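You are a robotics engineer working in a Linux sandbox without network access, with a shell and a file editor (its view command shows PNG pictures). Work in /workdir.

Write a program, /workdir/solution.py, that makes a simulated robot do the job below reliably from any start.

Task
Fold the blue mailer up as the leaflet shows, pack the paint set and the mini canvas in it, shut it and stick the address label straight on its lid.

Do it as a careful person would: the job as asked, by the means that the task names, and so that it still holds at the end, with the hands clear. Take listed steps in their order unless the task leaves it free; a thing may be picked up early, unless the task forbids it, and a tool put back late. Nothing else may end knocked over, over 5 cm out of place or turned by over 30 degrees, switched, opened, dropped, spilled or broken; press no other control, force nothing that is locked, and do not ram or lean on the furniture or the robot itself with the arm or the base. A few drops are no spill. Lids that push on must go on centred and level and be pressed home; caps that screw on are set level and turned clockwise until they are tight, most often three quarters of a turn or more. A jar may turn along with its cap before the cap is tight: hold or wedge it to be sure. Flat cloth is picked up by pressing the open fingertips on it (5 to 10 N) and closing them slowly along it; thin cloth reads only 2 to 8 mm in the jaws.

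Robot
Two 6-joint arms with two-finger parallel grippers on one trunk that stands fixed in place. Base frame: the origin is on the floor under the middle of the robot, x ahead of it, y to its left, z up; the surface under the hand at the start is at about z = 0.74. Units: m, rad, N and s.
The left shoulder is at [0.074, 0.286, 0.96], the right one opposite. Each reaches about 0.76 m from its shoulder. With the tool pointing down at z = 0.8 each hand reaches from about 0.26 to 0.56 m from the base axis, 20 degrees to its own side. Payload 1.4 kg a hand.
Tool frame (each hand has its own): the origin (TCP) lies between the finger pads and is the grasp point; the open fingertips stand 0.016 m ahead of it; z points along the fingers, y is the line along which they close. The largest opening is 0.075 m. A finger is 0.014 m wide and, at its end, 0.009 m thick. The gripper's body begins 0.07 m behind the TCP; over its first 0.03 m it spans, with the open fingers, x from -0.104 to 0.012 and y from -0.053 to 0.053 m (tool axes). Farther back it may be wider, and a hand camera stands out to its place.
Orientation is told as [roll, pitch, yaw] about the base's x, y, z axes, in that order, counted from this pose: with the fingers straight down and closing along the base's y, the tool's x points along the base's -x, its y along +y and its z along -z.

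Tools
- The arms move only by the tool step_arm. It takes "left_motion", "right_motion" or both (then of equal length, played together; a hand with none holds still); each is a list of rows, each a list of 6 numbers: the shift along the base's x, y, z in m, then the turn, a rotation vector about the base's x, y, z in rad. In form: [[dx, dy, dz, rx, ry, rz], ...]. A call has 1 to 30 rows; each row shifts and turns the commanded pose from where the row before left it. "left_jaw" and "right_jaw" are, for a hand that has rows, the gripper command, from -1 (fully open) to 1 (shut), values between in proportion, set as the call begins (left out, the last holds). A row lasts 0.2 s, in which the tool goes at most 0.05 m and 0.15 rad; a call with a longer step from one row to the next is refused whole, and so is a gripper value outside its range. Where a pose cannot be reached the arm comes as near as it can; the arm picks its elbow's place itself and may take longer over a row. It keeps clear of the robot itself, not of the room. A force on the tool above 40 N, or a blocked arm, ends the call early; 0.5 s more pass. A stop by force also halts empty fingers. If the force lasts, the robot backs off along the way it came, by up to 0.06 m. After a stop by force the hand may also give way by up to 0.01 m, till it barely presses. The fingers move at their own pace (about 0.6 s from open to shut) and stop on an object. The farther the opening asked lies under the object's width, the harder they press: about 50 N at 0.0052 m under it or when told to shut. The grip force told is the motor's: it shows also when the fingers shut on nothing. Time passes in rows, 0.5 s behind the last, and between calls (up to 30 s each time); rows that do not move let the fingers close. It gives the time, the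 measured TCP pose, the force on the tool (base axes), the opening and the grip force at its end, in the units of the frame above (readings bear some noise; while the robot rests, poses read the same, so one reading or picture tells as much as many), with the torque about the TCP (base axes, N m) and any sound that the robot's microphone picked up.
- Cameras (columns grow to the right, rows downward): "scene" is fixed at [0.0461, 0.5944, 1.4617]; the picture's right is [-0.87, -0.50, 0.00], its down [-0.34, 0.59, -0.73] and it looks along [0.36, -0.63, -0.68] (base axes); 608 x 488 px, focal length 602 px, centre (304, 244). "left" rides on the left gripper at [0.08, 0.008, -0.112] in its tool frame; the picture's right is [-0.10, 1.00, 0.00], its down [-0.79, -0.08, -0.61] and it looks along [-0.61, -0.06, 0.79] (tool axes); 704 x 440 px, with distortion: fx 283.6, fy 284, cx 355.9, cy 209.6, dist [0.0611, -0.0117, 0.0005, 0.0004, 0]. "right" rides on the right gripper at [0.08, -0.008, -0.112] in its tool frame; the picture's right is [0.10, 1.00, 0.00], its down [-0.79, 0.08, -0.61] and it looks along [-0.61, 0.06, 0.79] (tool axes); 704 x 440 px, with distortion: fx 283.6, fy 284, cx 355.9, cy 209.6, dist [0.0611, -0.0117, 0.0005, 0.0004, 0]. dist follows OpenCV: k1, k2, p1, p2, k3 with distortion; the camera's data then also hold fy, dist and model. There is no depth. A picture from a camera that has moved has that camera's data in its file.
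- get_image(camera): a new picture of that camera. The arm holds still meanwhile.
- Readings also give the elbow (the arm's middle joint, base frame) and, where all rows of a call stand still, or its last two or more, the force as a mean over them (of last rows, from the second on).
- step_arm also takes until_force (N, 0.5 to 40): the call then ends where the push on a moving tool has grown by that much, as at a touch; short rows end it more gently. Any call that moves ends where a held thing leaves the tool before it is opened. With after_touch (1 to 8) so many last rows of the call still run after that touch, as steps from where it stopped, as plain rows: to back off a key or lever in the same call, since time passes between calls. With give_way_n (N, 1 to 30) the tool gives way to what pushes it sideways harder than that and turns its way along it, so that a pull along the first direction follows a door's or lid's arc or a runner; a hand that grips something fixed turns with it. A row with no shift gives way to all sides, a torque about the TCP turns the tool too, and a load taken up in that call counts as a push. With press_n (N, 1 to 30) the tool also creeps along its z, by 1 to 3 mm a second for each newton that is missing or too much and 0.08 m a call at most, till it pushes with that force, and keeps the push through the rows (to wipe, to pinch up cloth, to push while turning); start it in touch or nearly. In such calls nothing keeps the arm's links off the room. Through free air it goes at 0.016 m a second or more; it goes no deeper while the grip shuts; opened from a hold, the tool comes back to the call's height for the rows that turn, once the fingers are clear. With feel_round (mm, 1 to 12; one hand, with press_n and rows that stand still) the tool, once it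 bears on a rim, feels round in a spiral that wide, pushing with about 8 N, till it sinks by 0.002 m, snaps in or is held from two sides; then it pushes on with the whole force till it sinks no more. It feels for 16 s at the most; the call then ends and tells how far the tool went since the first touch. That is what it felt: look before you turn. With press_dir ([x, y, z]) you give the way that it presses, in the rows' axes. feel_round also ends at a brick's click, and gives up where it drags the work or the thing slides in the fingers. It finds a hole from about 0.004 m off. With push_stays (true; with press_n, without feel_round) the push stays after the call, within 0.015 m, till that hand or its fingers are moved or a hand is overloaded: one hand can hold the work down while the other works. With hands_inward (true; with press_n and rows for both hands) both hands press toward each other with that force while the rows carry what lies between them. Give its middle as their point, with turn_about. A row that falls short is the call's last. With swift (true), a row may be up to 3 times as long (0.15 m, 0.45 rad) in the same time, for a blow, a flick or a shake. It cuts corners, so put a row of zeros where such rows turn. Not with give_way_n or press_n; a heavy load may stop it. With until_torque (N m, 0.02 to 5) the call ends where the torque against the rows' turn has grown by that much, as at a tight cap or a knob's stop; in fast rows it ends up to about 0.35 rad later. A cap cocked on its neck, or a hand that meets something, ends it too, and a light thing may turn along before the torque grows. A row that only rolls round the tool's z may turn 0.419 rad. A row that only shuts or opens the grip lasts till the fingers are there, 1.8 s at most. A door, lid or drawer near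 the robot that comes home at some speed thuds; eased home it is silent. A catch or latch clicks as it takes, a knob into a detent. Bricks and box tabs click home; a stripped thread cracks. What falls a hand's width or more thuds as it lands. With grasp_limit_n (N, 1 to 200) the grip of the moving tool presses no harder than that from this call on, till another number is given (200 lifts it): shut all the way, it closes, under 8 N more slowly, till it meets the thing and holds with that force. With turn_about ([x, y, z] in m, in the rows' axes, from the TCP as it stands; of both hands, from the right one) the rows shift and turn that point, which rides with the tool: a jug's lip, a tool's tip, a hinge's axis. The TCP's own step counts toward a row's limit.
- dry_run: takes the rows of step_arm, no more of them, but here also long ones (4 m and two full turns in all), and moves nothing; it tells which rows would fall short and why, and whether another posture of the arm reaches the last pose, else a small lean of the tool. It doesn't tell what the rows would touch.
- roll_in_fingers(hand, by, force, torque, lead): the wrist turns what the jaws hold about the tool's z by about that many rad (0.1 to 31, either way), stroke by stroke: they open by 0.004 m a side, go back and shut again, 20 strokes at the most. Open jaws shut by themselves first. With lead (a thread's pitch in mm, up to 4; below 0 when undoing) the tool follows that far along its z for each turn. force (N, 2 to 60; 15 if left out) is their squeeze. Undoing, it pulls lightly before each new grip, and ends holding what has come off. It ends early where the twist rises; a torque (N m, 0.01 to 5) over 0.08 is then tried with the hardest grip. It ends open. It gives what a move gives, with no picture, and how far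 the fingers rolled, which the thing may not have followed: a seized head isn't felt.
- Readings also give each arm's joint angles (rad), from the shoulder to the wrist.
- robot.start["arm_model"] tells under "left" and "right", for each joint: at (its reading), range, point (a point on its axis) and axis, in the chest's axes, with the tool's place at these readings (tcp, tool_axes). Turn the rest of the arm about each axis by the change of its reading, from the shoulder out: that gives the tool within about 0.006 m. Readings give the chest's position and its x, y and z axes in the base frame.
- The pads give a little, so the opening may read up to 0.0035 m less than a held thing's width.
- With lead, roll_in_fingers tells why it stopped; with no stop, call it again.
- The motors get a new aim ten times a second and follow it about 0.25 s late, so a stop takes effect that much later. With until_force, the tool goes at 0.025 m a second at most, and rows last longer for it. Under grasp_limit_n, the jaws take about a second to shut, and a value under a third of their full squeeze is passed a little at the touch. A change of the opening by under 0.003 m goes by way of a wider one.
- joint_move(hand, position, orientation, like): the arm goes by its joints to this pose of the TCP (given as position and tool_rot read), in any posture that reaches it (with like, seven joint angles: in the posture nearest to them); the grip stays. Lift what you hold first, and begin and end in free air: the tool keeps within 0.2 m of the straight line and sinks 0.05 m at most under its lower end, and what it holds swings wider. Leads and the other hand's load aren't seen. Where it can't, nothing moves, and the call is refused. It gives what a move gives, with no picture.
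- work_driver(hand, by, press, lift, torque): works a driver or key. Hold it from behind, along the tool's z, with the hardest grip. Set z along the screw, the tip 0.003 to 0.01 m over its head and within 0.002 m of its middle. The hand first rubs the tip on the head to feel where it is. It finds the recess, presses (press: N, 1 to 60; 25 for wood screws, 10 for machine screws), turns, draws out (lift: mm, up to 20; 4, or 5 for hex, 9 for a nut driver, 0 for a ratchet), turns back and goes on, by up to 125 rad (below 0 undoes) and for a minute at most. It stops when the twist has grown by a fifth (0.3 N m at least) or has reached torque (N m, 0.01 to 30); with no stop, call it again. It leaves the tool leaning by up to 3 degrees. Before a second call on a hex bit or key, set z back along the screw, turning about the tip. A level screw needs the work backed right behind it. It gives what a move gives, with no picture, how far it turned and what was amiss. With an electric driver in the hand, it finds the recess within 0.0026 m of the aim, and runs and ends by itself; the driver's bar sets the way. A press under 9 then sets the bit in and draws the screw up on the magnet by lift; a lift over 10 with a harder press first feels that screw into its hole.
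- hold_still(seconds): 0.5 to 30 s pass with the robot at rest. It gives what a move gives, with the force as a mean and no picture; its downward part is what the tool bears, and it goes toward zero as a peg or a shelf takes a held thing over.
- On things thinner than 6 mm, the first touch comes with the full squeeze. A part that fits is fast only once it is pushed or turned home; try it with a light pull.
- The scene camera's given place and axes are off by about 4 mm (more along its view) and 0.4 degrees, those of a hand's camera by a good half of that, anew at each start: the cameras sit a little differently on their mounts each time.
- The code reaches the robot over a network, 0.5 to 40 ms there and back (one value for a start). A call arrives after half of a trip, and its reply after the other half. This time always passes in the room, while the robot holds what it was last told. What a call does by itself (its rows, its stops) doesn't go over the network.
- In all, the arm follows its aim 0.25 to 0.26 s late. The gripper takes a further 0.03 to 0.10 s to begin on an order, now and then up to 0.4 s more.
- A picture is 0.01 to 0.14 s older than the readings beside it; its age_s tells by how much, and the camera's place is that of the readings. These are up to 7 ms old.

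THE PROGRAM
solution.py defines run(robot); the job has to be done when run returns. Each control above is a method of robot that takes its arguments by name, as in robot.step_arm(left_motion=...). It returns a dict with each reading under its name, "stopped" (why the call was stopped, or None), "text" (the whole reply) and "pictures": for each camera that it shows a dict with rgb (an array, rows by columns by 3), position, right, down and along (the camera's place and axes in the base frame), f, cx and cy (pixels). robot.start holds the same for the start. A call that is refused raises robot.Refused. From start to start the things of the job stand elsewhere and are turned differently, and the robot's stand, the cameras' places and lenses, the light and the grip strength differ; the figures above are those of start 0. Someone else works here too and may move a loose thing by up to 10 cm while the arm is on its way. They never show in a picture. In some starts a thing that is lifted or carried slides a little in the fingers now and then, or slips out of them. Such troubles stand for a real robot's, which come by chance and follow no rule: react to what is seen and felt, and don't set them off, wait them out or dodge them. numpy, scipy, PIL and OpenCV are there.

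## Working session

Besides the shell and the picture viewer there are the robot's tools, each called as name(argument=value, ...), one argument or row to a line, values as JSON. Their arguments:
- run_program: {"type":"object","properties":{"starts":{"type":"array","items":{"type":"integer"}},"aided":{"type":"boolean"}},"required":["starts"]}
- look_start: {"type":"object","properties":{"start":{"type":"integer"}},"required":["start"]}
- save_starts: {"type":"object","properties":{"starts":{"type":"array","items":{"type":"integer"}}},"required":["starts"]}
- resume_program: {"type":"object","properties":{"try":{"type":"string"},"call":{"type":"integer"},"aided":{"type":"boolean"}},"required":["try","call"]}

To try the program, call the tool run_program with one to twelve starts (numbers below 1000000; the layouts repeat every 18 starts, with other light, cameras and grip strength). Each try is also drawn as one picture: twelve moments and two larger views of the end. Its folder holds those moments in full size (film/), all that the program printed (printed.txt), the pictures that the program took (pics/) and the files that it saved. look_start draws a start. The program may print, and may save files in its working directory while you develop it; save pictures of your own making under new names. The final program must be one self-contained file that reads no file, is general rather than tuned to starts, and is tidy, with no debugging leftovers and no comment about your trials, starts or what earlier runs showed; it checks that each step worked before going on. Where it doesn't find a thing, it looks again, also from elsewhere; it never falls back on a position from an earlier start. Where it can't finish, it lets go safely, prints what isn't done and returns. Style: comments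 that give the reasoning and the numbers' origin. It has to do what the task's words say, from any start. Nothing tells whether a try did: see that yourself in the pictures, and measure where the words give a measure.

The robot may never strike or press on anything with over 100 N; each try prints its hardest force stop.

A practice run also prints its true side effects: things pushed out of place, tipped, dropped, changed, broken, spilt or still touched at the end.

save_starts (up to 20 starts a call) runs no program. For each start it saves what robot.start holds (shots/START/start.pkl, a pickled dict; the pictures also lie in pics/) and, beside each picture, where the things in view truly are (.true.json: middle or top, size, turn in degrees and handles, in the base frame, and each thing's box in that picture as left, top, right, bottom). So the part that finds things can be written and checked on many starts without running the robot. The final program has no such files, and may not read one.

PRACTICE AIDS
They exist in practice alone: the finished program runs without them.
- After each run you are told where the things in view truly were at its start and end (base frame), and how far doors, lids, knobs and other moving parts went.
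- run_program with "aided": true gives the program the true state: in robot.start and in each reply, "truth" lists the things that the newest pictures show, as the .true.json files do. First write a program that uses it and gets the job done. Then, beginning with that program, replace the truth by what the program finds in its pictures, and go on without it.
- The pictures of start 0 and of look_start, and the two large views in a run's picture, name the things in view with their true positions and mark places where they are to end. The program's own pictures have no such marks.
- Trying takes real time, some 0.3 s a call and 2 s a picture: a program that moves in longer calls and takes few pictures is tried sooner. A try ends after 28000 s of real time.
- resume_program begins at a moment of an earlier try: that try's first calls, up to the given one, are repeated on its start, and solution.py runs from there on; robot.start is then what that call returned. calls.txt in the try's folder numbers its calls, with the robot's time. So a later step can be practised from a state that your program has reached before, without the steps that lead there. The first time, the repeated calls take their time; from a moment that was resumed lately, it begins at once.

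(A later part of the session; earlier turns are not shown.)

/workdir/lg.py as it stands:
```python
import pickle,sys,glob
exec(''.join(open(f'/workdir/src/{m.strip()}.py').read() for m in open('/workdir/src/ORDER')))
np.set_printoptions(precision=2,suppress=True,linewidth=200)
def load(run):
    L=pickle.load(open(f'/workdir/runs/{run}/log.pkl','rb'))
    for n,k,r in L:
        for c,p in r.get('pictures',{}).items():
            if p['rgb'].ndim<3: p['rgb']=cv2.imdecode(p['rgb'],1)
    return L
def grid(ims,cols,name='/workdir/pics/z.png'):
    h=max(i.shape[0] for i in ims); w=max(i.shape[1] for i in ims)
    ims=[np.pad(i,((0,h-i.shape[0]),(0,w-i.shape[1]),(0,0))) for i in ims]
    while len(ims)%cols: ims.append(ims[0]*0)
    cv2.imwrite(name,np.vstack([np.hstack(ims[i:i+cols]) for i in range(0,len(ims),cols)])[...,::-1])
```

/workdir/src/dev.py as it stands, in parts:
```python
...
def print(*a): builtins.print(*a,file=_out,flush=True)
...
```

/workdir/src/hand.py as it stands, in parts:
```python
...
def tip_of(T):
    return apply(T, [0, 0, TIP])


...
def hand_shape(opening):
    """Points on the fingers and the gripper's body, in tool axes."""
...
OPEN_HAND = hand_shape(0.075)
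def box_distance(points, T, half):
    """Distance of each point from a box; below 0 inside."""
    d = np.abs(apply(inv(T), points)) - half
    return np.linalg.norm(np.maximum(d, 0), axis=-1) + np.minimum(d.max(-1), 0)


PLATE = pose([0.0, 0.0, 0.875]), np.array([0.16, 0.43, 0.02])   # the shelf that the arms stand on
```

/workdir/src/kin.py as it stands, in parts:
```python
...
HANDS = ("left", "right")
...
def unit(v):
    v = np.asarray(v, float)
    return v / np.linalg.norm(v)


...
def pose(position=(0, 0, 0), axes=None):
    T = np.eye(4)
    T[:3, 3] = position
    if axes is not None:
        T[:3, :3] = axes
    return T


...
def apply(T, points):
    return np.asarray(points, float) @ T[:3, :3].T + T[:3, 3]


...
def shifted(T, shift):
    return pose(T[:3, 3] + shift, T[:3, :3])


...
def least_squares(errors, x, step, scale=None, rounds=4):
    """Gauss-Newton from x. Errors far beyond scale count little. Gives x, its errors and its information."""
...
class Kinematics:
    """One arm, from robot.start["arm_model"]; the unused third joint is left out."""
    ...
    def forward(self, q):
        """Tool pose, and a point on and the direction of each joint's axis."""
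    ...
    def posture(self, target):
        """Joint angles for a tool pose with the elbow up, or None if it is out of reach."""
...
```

```bash
cd /workdir; ./o
```

```text
## runs/029_start7
right hand would fall short: row 20, 21, 22, 23 (row 20: the arm would meet the robot's body; short by 0.009 m and 0.0 rad; no clear posture reaches the last pose from here)
right hand would fall short: row 20, 21, 22 (row 20: the arm would meet the robot's body; short by 0.007 m and 0.0 rad; no clear posture reaches the last pose from here)
every row is in reach
right hand would fall short: row 16, 17, 18, 19, 20, 21, 22, 23, 24, 25, 26, 27, 28, 29 (row 16: the arm would meet the robot's body; short by 0.011 m and 0.0 rad; no clear posture reaches the last pose from here)
right hand would fall short: row 18, 19, 20, 21, 22, 23, 24, 25, 26, 27, 28, 29 (row 18: the arm would meet the other arm; short by 0.003 m and 0.0 rad; another posture of the arm reaches the last pose)
right hand would fall short: row 21, 22, 23, 24, 25, 26, 27, 28, 29 (row 21: the arm would meet the other arm; short by 0.009 m and 0.0 rad; another posture of the arm reaches the last pose)
right hand would fall short: row 24, 25, 26, 27, 28, 29 (row 24: the arm would meet the other arm; short by 0.01 m and 0.0 rad; another posture of the arm reaches the last pose)
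right hand would fall short: row 18, 19, 20, 21, 22, 23, 24, 25, 26, 27, 28, 29 (row 18: the arm would meet the other arm; short by 0.008 m and 0.0 rad; another posture of the arm reaches the last pose)
```

```bash
cd /workdir; cat > guard.py <<'E'
from lg import *
import re
D,st=pickle.load(open('runs/029_start7/guard.pkl','rb'))
K={h:Kinematics(st,h) for h in HANDS}
body=[];arms=[]
for P,t in D:
    m=re.search(r'right hand would fall short.*?\(row (\d+): the arm would meet the (robot|other).*?short by ([\d.]+)',t)
    if not m or 'left hand' in t: continue
    i=int(m[1])-1
    if i<2: continue
    s=float(m[3]); T=P['right'][i]
    if m[2]=='robot' and 'left' not in P: body.append(shifted(T,[s,0,0]))
    elif m[2]=='other' and 'left' in P: arms.append((P['left'][0],shifted(T,[0,-s,0])))
if __name__=='__main__':
  print(len(body),len(arms))
  rows=[]
  for T in body:
    q=K['right'].posture(T); 
    if q is None: continue
    _,p,a=K['right'].forward(q); cam=apply(T,[0.08,-0.008,-0.112])
    rows.append(np.r_[tip_of(T)*1000,box_distance(apply(T,OPEN_HAND),*PLATE).min()*1000,cam*1000,box_distance(cam,*PLATE)*1000,box_distance(p[4],*PLATE)*1000,box_distance(p[3],*PLATE)*1000])
  rows=np.array(rows).round(); print(rows[np.argsort(rows[:,6])][::4].astype(int))
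E
python3 guard.py
```

```text
181 210
[[ 301 -294  750    2  199 -402  743  118   69   48]
 [ 257 -290  750    6  166 -406  769   86   70   83]
 [ 257 -129  750   32  183 -252  791   69  118   89]
 [ 266  -58  750   15  313 -189  804  161  116  100]
 [ 277  -18  790   25  186 -134  809   53  104   94]
 [ 321   21  750   82  189   13  819   46  137  142]
 [ 320 -284  750   37  189 -294  820   46  100   48]
 [ 334 -199  790   64  189 -207  822   44  131  115]
 [ 232 -334  790    3  158 -457  831   36   99  145]
 [ 249 -193  750    7  229 -311  839   70   87  102]
 [ 227  -65  750   10  235 -183  841   76  103  123]
 [ 266 -218  750   15  313 -322  846  153  128  134]
 [ 298 -253  750   36  190 -229  850   31  108   78]
 [ 205  -47  790   18  180 -179  855   20  159  153]
 [ 290 -303  750   79  186 -311  856   26  161  147]
 [ 247 -221  750   18  325 -286  859  165  148  166]
 [ 330 -105  840   87  187 -141  864   27  157  146]
 [ 232   50  790    3  154  -49  870   -6  117  150]
 [ 350 -169  750    9  294 -234  872  134   69   35]
 [ 227 -239  750   15  235 -319  876   75  106  128]
 [ 266  -64  750   15  313 -129  876  153  112  137]
 [ 201 -280  750   19  128 -292  879  -16  117  125]
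 [ 239 -106  840  -14   96 -104  881  -14  110  134]
 [ 197 -257  790   30  117 -344  881  -14  118  145]
 [ 296 -139  790   -1  213 -219  884   53   47   89]
 [ 222  -41  750   17  175  -23  890   15  115  109]
 [ 295   -7  790    4  280 -113  893  120   74  105]
 [ 249 -217  840   37  119 -259  900    5  152  174]
 [ 201   43  790   12  128  -12  907   12  108   97]
 [ 222 -339  790    7  175 -273  916   25  142  171]
 [ 214 -301  790    7  163 -363  916   21  145  171]
 [ 215 -263  790   48  135 -271  916   20  157  179]
 [ 295 -192  790   12  273 -257  922  116   73  109]
 [ 211  -30  840   -4  219 -148  931   69  157  204]
 [ 280 -344  900   82  135 -352  932   37  197  217]
 [ 204 -146  900   19   78 -215  939   44  171  193]
 [ 214   21  840   -5  132  -41  948   53  141  203]
 [ 226  -80  840   -6  201 -160  963   80  128  193]
 [ 221 -262  840   54  141 -270  965   70  190  225]
 [ 211 -272  840   -2  219 -352  965   92  152  205]
 [ 275 -299  900   22  144 -309  970   75  107  162]
 [ 214 -306  840    1  167 -288  980   86  144  195]
 [ 242 -316  900   74  132 -324 1001  106  231  268]
 [ 212 -245  900   22  139 -301 1017  122  171  228]
 [ 188 -323  900    5  115 -290 1026  131  212  267]
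 [ 160 -292  900   -4  123 -306 1044  149  179  244]]
```

```bash
cd /workdir; cat > t1.py <<'E'
from lg import *
L=load('026_start10'); ims=[]
for n,k,r in L:
    if n=='get_image' and k['camera']=='scene': ims.append(cv2.resize(r['pictures']['scene']['rgb'],None,fx=1.2,fy=1.2))
f=sorted(glob.glob('runs/026_start10/film/*')); ims=[ims[0]]+[cv2.imread(f[i])[...,::-1] for i in (3,8,9)]
grid(ims,2)
E
python3 t1.py
```

```text
(no output)
```

View /workdir/pics/z.png

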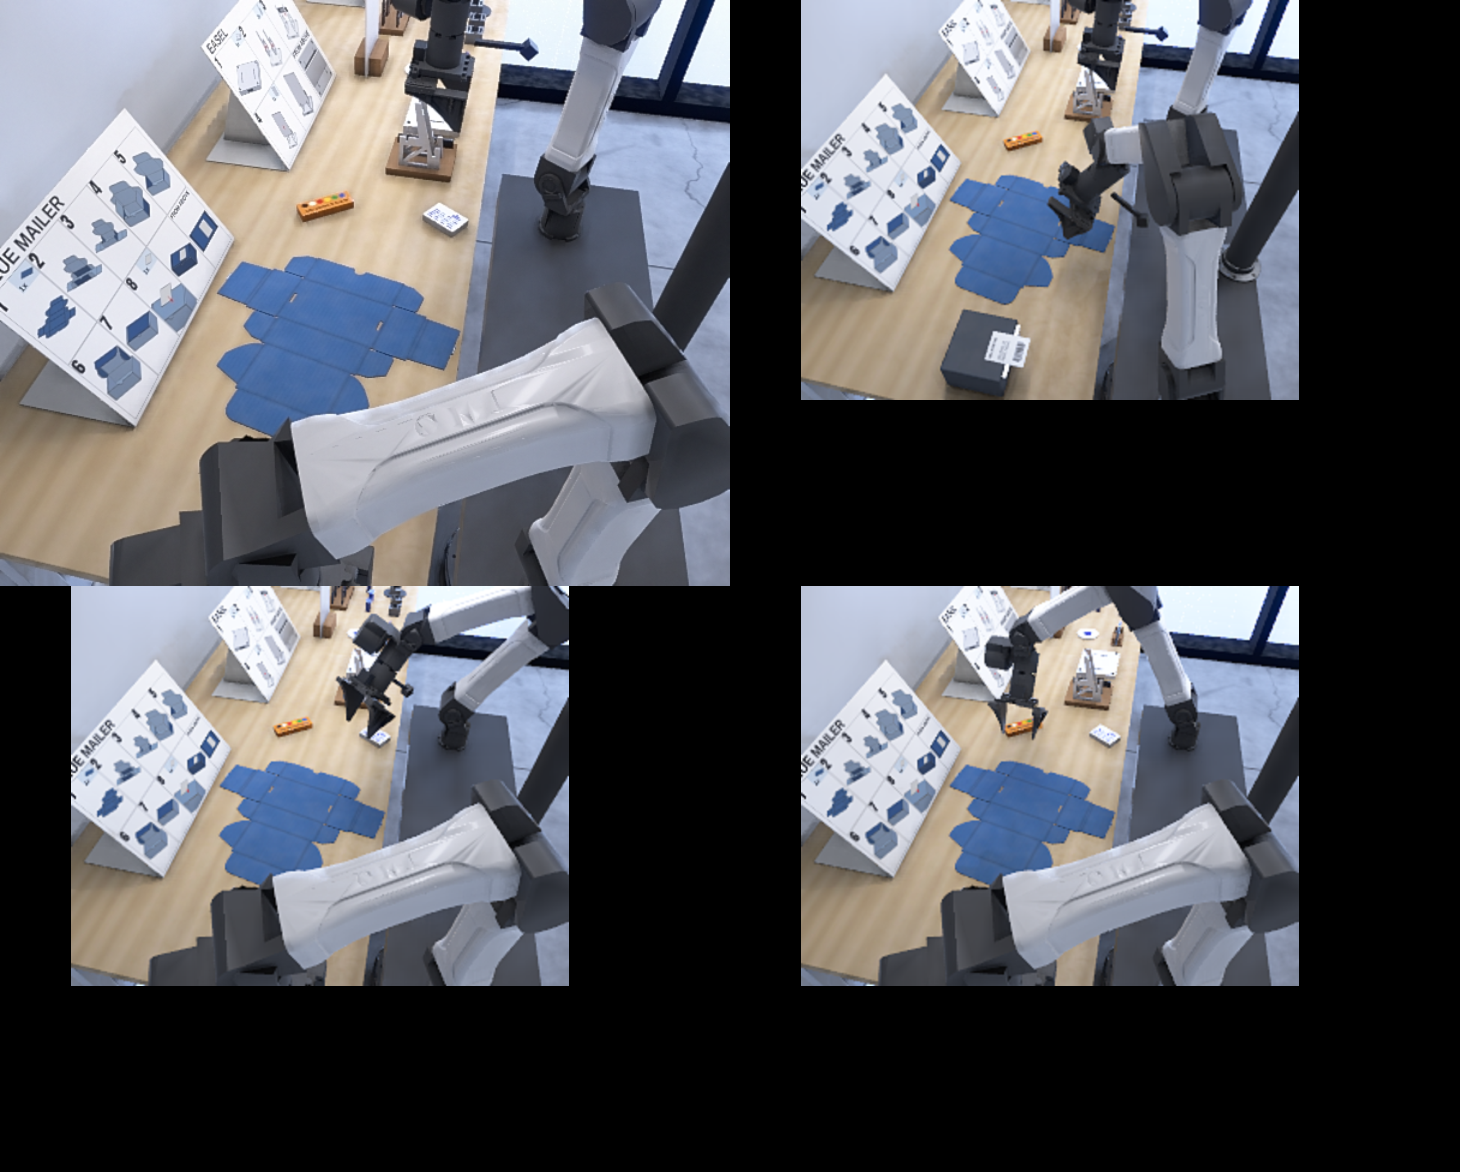

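```bash
cd /workdir; cat > t1.py <<'E'
from guard import *
from scipy import optimize
def pts(T,h):
    q=K[h].posture(T)
    if q is None: return None
    _,p,a=K[h].forward(q); return T,p,a,q
Bd=[x for x in (pts(T,'right') for T in body) if x]
Ar=[(pts(a,'left'),pts(b,'right')) for a,b in arms]; Ar=[x for x in Ar if x[0] and x[1]]
HP=hand_shape(0.075); nb=len(HP)-32
def groups(X,v,h):
    T,p,a,q=X; s=1 if h=='left' else -1
    W=apply(T,[-0.046,0,-0.16]); out=unit(p[4]-W)
    cam=np.array([v[0],s*0.008,v[1]]); root=np.array([-0.046,0,v[2]])
    return [(apply(T,HP[:nb]),v[3]),(apply(T,cam[None]),v[4]),(apply(T,np.linspace(root,cam,8)),v[5]),(apply(T,np.linspace([-0.046,0,-0.11],[-0.046,0,-0.17],4)),v[6]),((W+out*v[7])[None],v[8]),(p[3][None],v[9]),(np.linspace(p[3],p[2],10)[1:],v[10])]
def f(v,det=False):
    pl=pose([0,0,(v[12]+v[13])/2]),np.array([v[11],0.43,(v[13]-v[12])/2]); r=[];w=[]
    for X in Bd:
        d=[box_distance(P,*pl).min()-m for P,m in groups(X,v,'right')]; r.append(min(d)-v[14]); w.append(np.argmin(d))
    for A,B in Ar:
        ga,gb=groups(A,v,'left'),groups(B,v,'right')
        d=np.array([[np.sqrt(((P[:,None]-Q[None])**2).sum(-1).min())-m-n for Q,n in gb] for P,m in ga]); r.append(d.min()-v[14]); w.append(np.unravel_index(d.argmin(),d.shape))
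    return (np.array(r),w) if det else np.r_[r,(v-v0)*0.1]
v0=np.array([0.088,-0.125,-0.125,0.0,0.018,0.008,0.03,0.05,0.035,0.035,0.03,0.16,0.835,0.86,0.01])
v,e,_=least_squares(f,v0,1e-4,0.004,5)
print(v*1000); r,w=f(v,True); n=len(Bd)
print(np.percentile(r[:n],[0,5,25,50,75,95,100])*1000,np.percentile(r[n:],[0,5,25,50,75,95,100])*1000)
import collections
G=collections.defaultdict(list)
for a,b in zip(r,w): G[str(np.sort(np.atleast_1d(b)))].append(a*1000)
for k,x in G.items(): print(k,len(x),np.percentile(x,[0,25,50,75,100]).round())
E
time python3 t1.py
```

```text
[  94.84 -123.23 -136.51  -27.95  -23.9   -25.09   30.     64.63   10.83   26.12   18.01  135.49  804.63  854.79   60.2 ]
[-28.23 -21.15  -3.63  -0.68   2.02  35.65  79.91] [-54.19 -40.04 -19.94  -7.94   0.43   8.23  14.18]
[3] 22 [-26. -21. -13. -11.  -4.]
[1] 60 [-21.  -2.  -1.   1.  80.]
[0] 96 [-14.  -2.   0.   4.  77.]
[5] 2 [-28. -21. -14.  -7.  -0.]
[2] 1 [-4. -4. -4. -4. -4.]
[0 0] 11 [-4. -2.  1.  6. 11.]
[0 3] 98 [-54. -26. -17.  -8.   9.]
[0 4] 33 [ 0.  4.  5.  8. 14.]
[3 4] 23 [-23. -15.  -8.  -2.   4.]
[1 3] 17 [-53. -22. -17. -15.  -2.]
[4 4] 16 [-9. -5. -4. -3.  1.]
[0 2] 1 [0. 0. 0. 0. 0.]
[2 3] 2 [-29. -24. -19. -14.  -9.]
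[0 1] 1 [-3. -3. -3. -3. -3.]
[3 5] 1 [-2. -2. -2. -2. -2.]
[1 4] 4 [2. 4. 5. 6. 8.]
[4 6] 1 [-15. -15. -15. -15. -15.]
[4 5] 2 [-3. -0.  3.  6.  9.]
real	1m16.982s
user	1m16.598s
sys	0m0.108s
```

```bash
cd /workdir; ls; cat src/ORDER; wc -l src/*; cat b; cat o
```

```text
b
build.py
cal0.py
cal3.py
cal_003_start0.pkl
cal_003_start7.pkl
e20.py
e21.py
e22.py
e23.py
fix_003_start0.pkl
fix_003_start7.pkl
geo0.py
guard.py
lg.py
maps.py
mock.py
o
old
pics
reach.py
replay.py
runs
s7.py
shots
solution.py
src
start0
stiff.py
t1.py
t2.py
util.py
x.py
kin
see
hand
arm
blank
survey
    6 src/ORDER
  167 src/arm.py
  124 src/blank.py
   41 src/dev.py
   45 src/hand.py
  150 src/kin.py
   50 src/see.py
   99 src/survey.py
  682 total
#!/bin/bash
# b eN [run mark]
e=$1; shift; cat x.py $e.py > /tmp/exp.py; python3 build.py /tmp/exp.py "$@"
#!/bin/bash
# print out.txt of the last run(s)
n=$(ls runs|tail -1|cut -c1-3); for d in runs/${1:-$n}_*; do echo "## $d"; cat $d/out.txt; done
```

```bash
cd /workdir; cat src/kin.py src/hand.py src/arm.py
```

```text
import itertools
import math
import time

import cv2
import numpy as np
from scipy.spatial.transform import Rotation

EX, EY, EZ = np.eye(3)
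HANDS = ("left", "right")
TABLE = 0.740
DOWN = np.diag([-1.0, 1.0, -1.0])   # tool axes (columns) at tool_rot = 0


def unit(v):
    v = np.asarray(v, float)
    return v / np.linalg.norm(v)


def rot(vec):
    """Rotation matrix of a rotation vector."""
    return cv2.Rodrigues(np.asarray(vec, float))[0]


def rotvec(matrix):
    return Rotation.from_matrix(matrix).as_rotvec()


def wrap(angle):
    return (angle + np.pi) % (2 * np.pi) - np.pi


def pose(position=(0, 0, 0), axes=None):
    T = np.eye(4)
    T[:3, 3] = position
    if axes is not None:
        T[:3, :3] = axes
    return T


def inv(T):
    return pose(-T[:3, :3].T @ T[:3, 3], T[:3, :3].T)


def apply(T, points):
    return np.asarray(points, float) @ T[:3, :3].T + T[:3, 3]


def turn_about(point, axis, angle):
    R = rot(np.asarray(axis, float) * angle)
    return pose(point - R @ point, R)


def between(A, B, s):
    """The pose a share s of the way from A to B."""
    turn = rotvec(B[:3, :3] @ A[:3, :3].T)
    return pose(A[:3, 3] + s * (B[:3, 3] - A[:3, 3]), rot(s * turn) @ A[:3, :3])


def shifted(T, shift):
    return pose(T[:3, 3] + shift, T[:3, :3])


def nudged(T, step):
    """T moved by a shift and a rotation vector in its own axes."""
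    return T @ pose(step[:3], rot(step[3:]))


def on_table(x, y, yaw):
    return pose([x, y, TABLE], rot(yaw * EZ))


def yaw_of(T):
    return math.atan2(T[1, 0], T[0, 0])


def least_squares(errors, x, step, scale=None, rounds=4):
    """Gauss-Newton from x. Errors far beyond scale count little. Gives x, its errors and its information."""
    x = np.array(x, float)
    for _ in range(rounds):
        e = errors(x)
        J = np.array([(errors(x + d) - e) / step for d in step * np.eye(len(x))]).T
        change = np.zeros(len(x))
        for k in range(1 if scale is None else 4):
            weight = np.ones(len(e)) if k == 0 else 1 / (1 + ((e + J @ change) / scale) ** 2)
            information = (J.T * weight) @ J + 1e-9 * np.eye(len(x))
            change = -np.linalg.solve(information, (J.T * weight) @ e)
        x += change
    return x, errors(x), information


def read_pose(reply, hand):
    R = Rotation.from_euler("xyz", reply[hand + "_tool_rot"]).as_matrix() @ DOWN
    return pose(reply[hand + "_position"], R)


class Kinematics:
    """One arm, from robot.start["arm_model"]; the unused third joint is left out."""
    JOINTS = [0, 1, 3, 4, 5, 6]

    def __init__(self, start, hand):
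        m = start["arm_model"][hand]
        chest = np.asarray(start["chest position"], float)
        self.at = np.array(m["at"])[self.JOINTS]
        self.range = np.array(m["range"])[self.JOINTS]
        self.points = np.array(m["point"])[self.JOINTS] + chest
        self.axes = np.array([unit(m["axis"][j]) for j in self.JOINTS])
        R = np.array(m["tool_axes"], float).T
        self.tool = pose(m["tcp"] + chest, Rotation.from_matrix(R).as_matrix())

    def forward(self, q):
        """Tool pose, and a point on and the direction of each joint's axis."""
        T, points, axes = np.eye(4), [], []
        for p, a, d in zip(self.points, self.axes, q - self.at):
            points.append(apply(T, p))
            axes.append(T[:3, :3] @ a)
            T = T @ turn_about(p, a, d)
        return T @ self.tool, np.array(points), np.array(axes)

    def jacobian(self, q):
        T, points, axes = self.forward(q)
        return T, np.vstack([np.cross(axes, T[:3, 3] - points).T, axes.T])

    def inverse(self, target, q):
        """Joint angles for a tool pose, by Newton steps from q; the range isn't enforced."""
        q = np.array(q, float)
        for _ in range(25):
            T, J = self.jacobian(q)
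            e = np.r_[target[:3, 3] - T[:3, 3], rotvec(target[:3, :3] @ T[:3, :3].T)]
            if np.abs(e).max() < 1e-5:
                return q
            step = np.linalg.solve(J.T @ J + 1e-6 * np.eye(6), J.T @ e)
            q += step * min(1.0, 0.5 / np.abs(step).max())
        return None

    def posture(self, target):
        """Joint angles for a tool pose with the elbow up, or None if it is out of reach."""
        away = apply(target, [-0.046, 0, -0.16]) - self.points[0]   # from the shoulder to the wrist
        heading = math.atan2(away[1], away[0]) * self.axes[0][2]
        for roll in (0.0, 1.5, -1.5):
            q = self.inverse(target, [heading, 0.8, 1.4, 0.9, np.pi / 2, roll])
            if q is None:
                return None
            if self.margin(wrap(q)) > 0.02:
                return wrap(q)
        return None

    def margin(self, q):
        """Distance of the nearest joint from its end (rad); below 0 is out of range."""
        return -1.0 if q is None else np.minimum(q - self.range[:, 0], self.range[:, 1] - q).min()


TIP = 0.0135   # from the TCP to where the fingertips touch


def tool(tip, along, across):
    """The tool pose that has its fingertips at tip, points along one direction and closes across another."""
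    z = unit(along)
    y = unit(across - z * (np.asarray(across, float) @ z))
    return pose(np.asarray(tip, float) - TIP * z, np.c_[np.cross(y, z), y, z])


def tip_of(T):
    return apply(T, [0, 0, TIP])


def with_tip(tip, axes):
    return pose(np.asarray(tip, float) - TIP * axes[:, 2], axes)


def hand_shape(opening):
    """Points on the fingers and the gripper's body, in tool axes."""
    # A finger is a triangle: flat on the tool's +x side, sloping away on the other.
    edge = [(0.007, TIP, 0.004), (-0.006, TIP, 0.004), (-0.085, -0.044, 0.015), (-0.085, -0.06, 0.022),
            (0.007, -0.06, 0.022)]
    rim = np.vstack([np.linspace(a, b, 9) for a, b in zip(edge, edge[1:] + edge[:1])])
    fingers = [np.c_[rim[:, 0], side * (opening / 2 + thick * rim[:, 2]), rim[:, 1]]
               for side in (-1, 1) for thick in (0, 1)]
    body = itertools.product(np.linspace(-0.092, 0.007, 6), np.linspace(-0.052, 0.052, 7), (-0.062, -0.078, -0.095))
    wrist = [(-0.046 + 0.031 * np.cos(a), 0.031 * np.sin(a), z)
             for a in np.arange(8) * np.pi / 4 for z in (-0.115, -0.14, -0.165, -0.19)]
    return np.vstack(fingers + [list(body), wrist])


SHUT_HAND = hand_shape(0.0)
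OPEN_HAND = hand_shape(0.075)


def box_distance(points, T, half):
    """Distance of each point from a box; below 0 inside."""
    d = np.abs(apply(inv(T), points)) - half
    return np.linalg.norm(np.maximum(d, 0), axis=-1) + np.minimum(d.max(-1), 0)


PLATE = pose([0.0, 0.0, 0.875]), np.array([0.16, 0.43, 0.02])   # the shelf that the arms stand on


class Trouble(Exception):
    """A step that didn't work."""


class Arm:
    """One arm: its readings, its command, and the calibration that turns readings into true poses."""
    # Calibration: joint offsets, sag per N m of weight, shift and tilt of the shoulder, camera mount.
    SPREAD = np.r_[np.radians([2, 2, 2, 3, 2, 2]), np.radians([0.001, 0.06, 0.1, 0.25, 0.25, 0.5]),
                   0.015, 0.008, 0.008, np.radians([0.3, 0.7]), [0.002] * 3, np.radians([0.25] * 3)]
    USUAL = np.r_[np.zeros(6), np.radians([0, 0.02, 0.03, 0.45, 0.4, 0.5]), np.zeros(11)]

    def __init__(self, start, hand):
        self.hand = hand
        self.side = 1 if hand == "left" else -1
        self.kin = Kinematics(start, hand)
        self.fix = self.USUAL.copy()
        self.command = read_pose(start, hand)
        self.read(start)
        self.mount = inv(self.reading) @ Camera(start["pictures"][hand]).T
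        self.aim = self.now()
        self.goal = self.q

    def read(self, reply):
        self.reading = read_pose(reply, self.hand)
        self.q = np.array(reply[self.hand + "_joint angles"])[Kinematics.JOINTS]
        self.opening = reply[self.hand + "_opening"]
        self.force = np.array(reply.get(self.hand + "_mean force", reply[self.hand + "_ft_force"]))

    def weight(self, q):
        """The tool's pose by the readings and the torque of the arm's own weight at each joint."""
        T, p, a = self.kin.forward(q)
        # Rough masses: their scale is absorbed by the fitted sag.
        masses = np.array([0, 1.4, 1.0, 0.45, 0.4, 0.7])
        centres = np.array([p[0], (p[1] + p[2]) / 2, (p[2] + p[3]) / 2, p[4], p[5], apply(T, [-0.04, 0, -0.09])])
        beyond = np.cumsum(masses[::-1])[::-1]
        moment = np.cumsum((masses[:, None] * centres)[::-1], 0)[::-1] - beyond[:, None] * p
        return T, 9.81 * (moment[:, 0] * a[:, 1] - moment[:, 1] * a[:, 0])

    def correction(self, q, fix=None, weight=None):
        """The true tool pose is this times the pose that is read at q."""
        fix = self.fix if fix is None else fix
        T, torque = self.weight(q) if weight is None else weight
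        bent = self.kin.forward(q + fix[:6] + fix[6:12] * torque)[0]
        shoulder = self.kin.points[0]
        tilt = rot([fix[15], fix[16], 0])
        return pose(shoulder - tilt @ shoulder + fix[12:15], tilt) @ bent @ inv(T)

    def lens(self, fix=None):
        fix = self.fix if fix is None else fix
        return self.mount @ pose(fix[17:20], rot(fix[20:23]))

    def now(self):
        return self.correction(self.q) @ self.reading

    def solve(self, target, q):
        """The command and the joint angles (None if there are none) that give a true pose."""
        command = target
        for _ in range(3):
            command = inv(self.correction(q)) @ target
            q = self.kin.inverse(command, q)
            if q is None:
                break
        return command, q


class Rig:
    """Both arms, moved along lists of true poses."""

    def __init__(self, robot):
        self.robot = robot
        self.arms = {h: Arm(robot.start, h) for h in HANDS}
        self.left, self.right = self.arms["left"], self.arms["right"]
        self.reply = robot.start

    def call(self, **arguments):
        self.reply = self.robot.step_arm(**arguments)
        for arm in self.arms.values():
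            arm.read(self.reply)
        return self.reply

    def play(self, paths, jaws=None, **options):
        """Each path is a list of true poses, one a row. Returns why it stopped, or None."""
        count = max(len(p) for p in paths.values())
        rows, commands = {}, {}
        for arm, path in paths.items():
            q, last = arm.q, arm.command
            rows[arm], commands[arm] = [], []
            for target in list(path) + [path[-1]] * (count - len(path)):
                command, found = arm.solve(target, q)
                if arm.kin.margin(found) < 0:
                    raise Trouble(f"the {arm.hand} hand can't reach {np.round(target[:3, 3], 3)} {found}")
                q = found
                rows[arm].append(np.r_[command[:3, 3] - last[:3, 3],
                                       rotvec(command[:3, :3] @ last[:3, :3].T)].tolist())
                commands[arm].append(command)
                last = command
        for first in range(0, count, 30):
            arguments = {arm.hand + "_motion": r[first:first + 30] for arm, r in rows.items()}
            arguments.update({arm.hand + "_jaw": jaw(w) for arm, w in (jaws or {}).items()})
            reply = self.call(**arguments, **options)
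            last = min(first + 30, count) - 1
            for arm, path in paths.items():
                arm.command, arm.aim = commands[arm][last], path[min(last, len(path) - 1)]
            if reply["stopped"]:
                for arm in paths:
                    arm.command, arm.aim = arm.reading, arm.now()
                return reply["stopped"]
            if "out of reach" in reply["text"]:
                raise Trouble(next(l for l in reply["text"].splitlines() if "out of reach" in l))
        return None

    def move(self, goals, speed=0.2, jaws=None, **options):
        """Straight through each hand's list of poses; both hands keep in step."""
        goals = {a: g if isinstance(g, list) else [g] for a, g in goals.items()}
        paths = {arm: [] for arm in goals}
        last = {arm: arm.aim for arm in goals}
        for k in range(max(len(g) for g in goals.values())):
            ends = {arm: g[min(k, len(g) - 1)] for arm, g in goals.items()}
            count = max(1, math.ceil(max(rows_between(last[arm], ends[arm], speed) for arm in goals)))
            for arm in goals:
                paths[arm] += [between(last[arm], ends[arm], (i + 1) / count) for i in range(count)]
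            last = ends
        return self.play(paths, jaws, **options)

    def swing(self, goals, jaws=None):
        """Through free air by the joints, which keeps the wrists inside their ranges."""
        paths = {}
        for arm, target in goals.items():
            start, end = arm.solve(arm.aim, arm.q)[1], arm.kin.posture(target)
            if end is None:
                raise Trouble(f"the {arm.hand} hand can't reach {np.round(target[:3, 3], 3)}")
            start = arm.q if start is None else start
            fine = [arm.kin.forward(q)[0] for q in np.linspace(start, end, 9)]
            offset = arm.aim @ inv(fine[0])
            fine = [between(offset @ T, T, k / 8) for k, T in enumerate(fine)]
            # The joints' own way may sag between its ends.
            low = [apply(T, OPEN_HAND)[:, 2].min() for T in fine]
            fine = [shifted(T, max(0, min(low[0], low[-1]) - z) * EZ) for T, z in zip(fine, low)]
            count = math.ceil(8 * max(rows_between(A, B, 0.25) for A, B in zip(fine, fine[1:])) + 0.01)
            paths[arm] = [between(fine[min(int(s), 7)], fine[min(int(s), 7) + 1], s - min(int(s), 7))
                          for s in np.linspace(0, 8, count + 1)[1:]]
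        return self.play(paths, jaws)

    def grip(self, widths, **options):
        return self.play({arm: [arm.aim] * 3 for arm in widths}, widths, **options)

    def look(self, name):
        """A picture with the calibrated pose of its camera."""
        camera = Camera(self.robot.get_image(camera=name)["pictures"][name])
        if name in self.arms:
            arm = self.arms[name]
            camera.arm, camera.q, camera.reading = arm, arm.q, arm.reading
            camera.T = arm.now() @ arm.lens()
        return camera


def jaw(width):
    return float(np.clip(1 - 2 * width / 0.075, -1, 1))


def rows_between(A, B, speed):
    """Rows from A to B; a row lasts 0.2 s and may hold 0.05 m and 0.15 rad."""
    shift = np.linalg.norm(B[:3, 3] - A[:3, 3])
    turn = np.linalg.norm(rotvec(B[:3, :3] @ A[:3, :3].T))
    return max(shift / min(0.2 * speed, 0.045), turn / min(0.135, 2 * speed))
```

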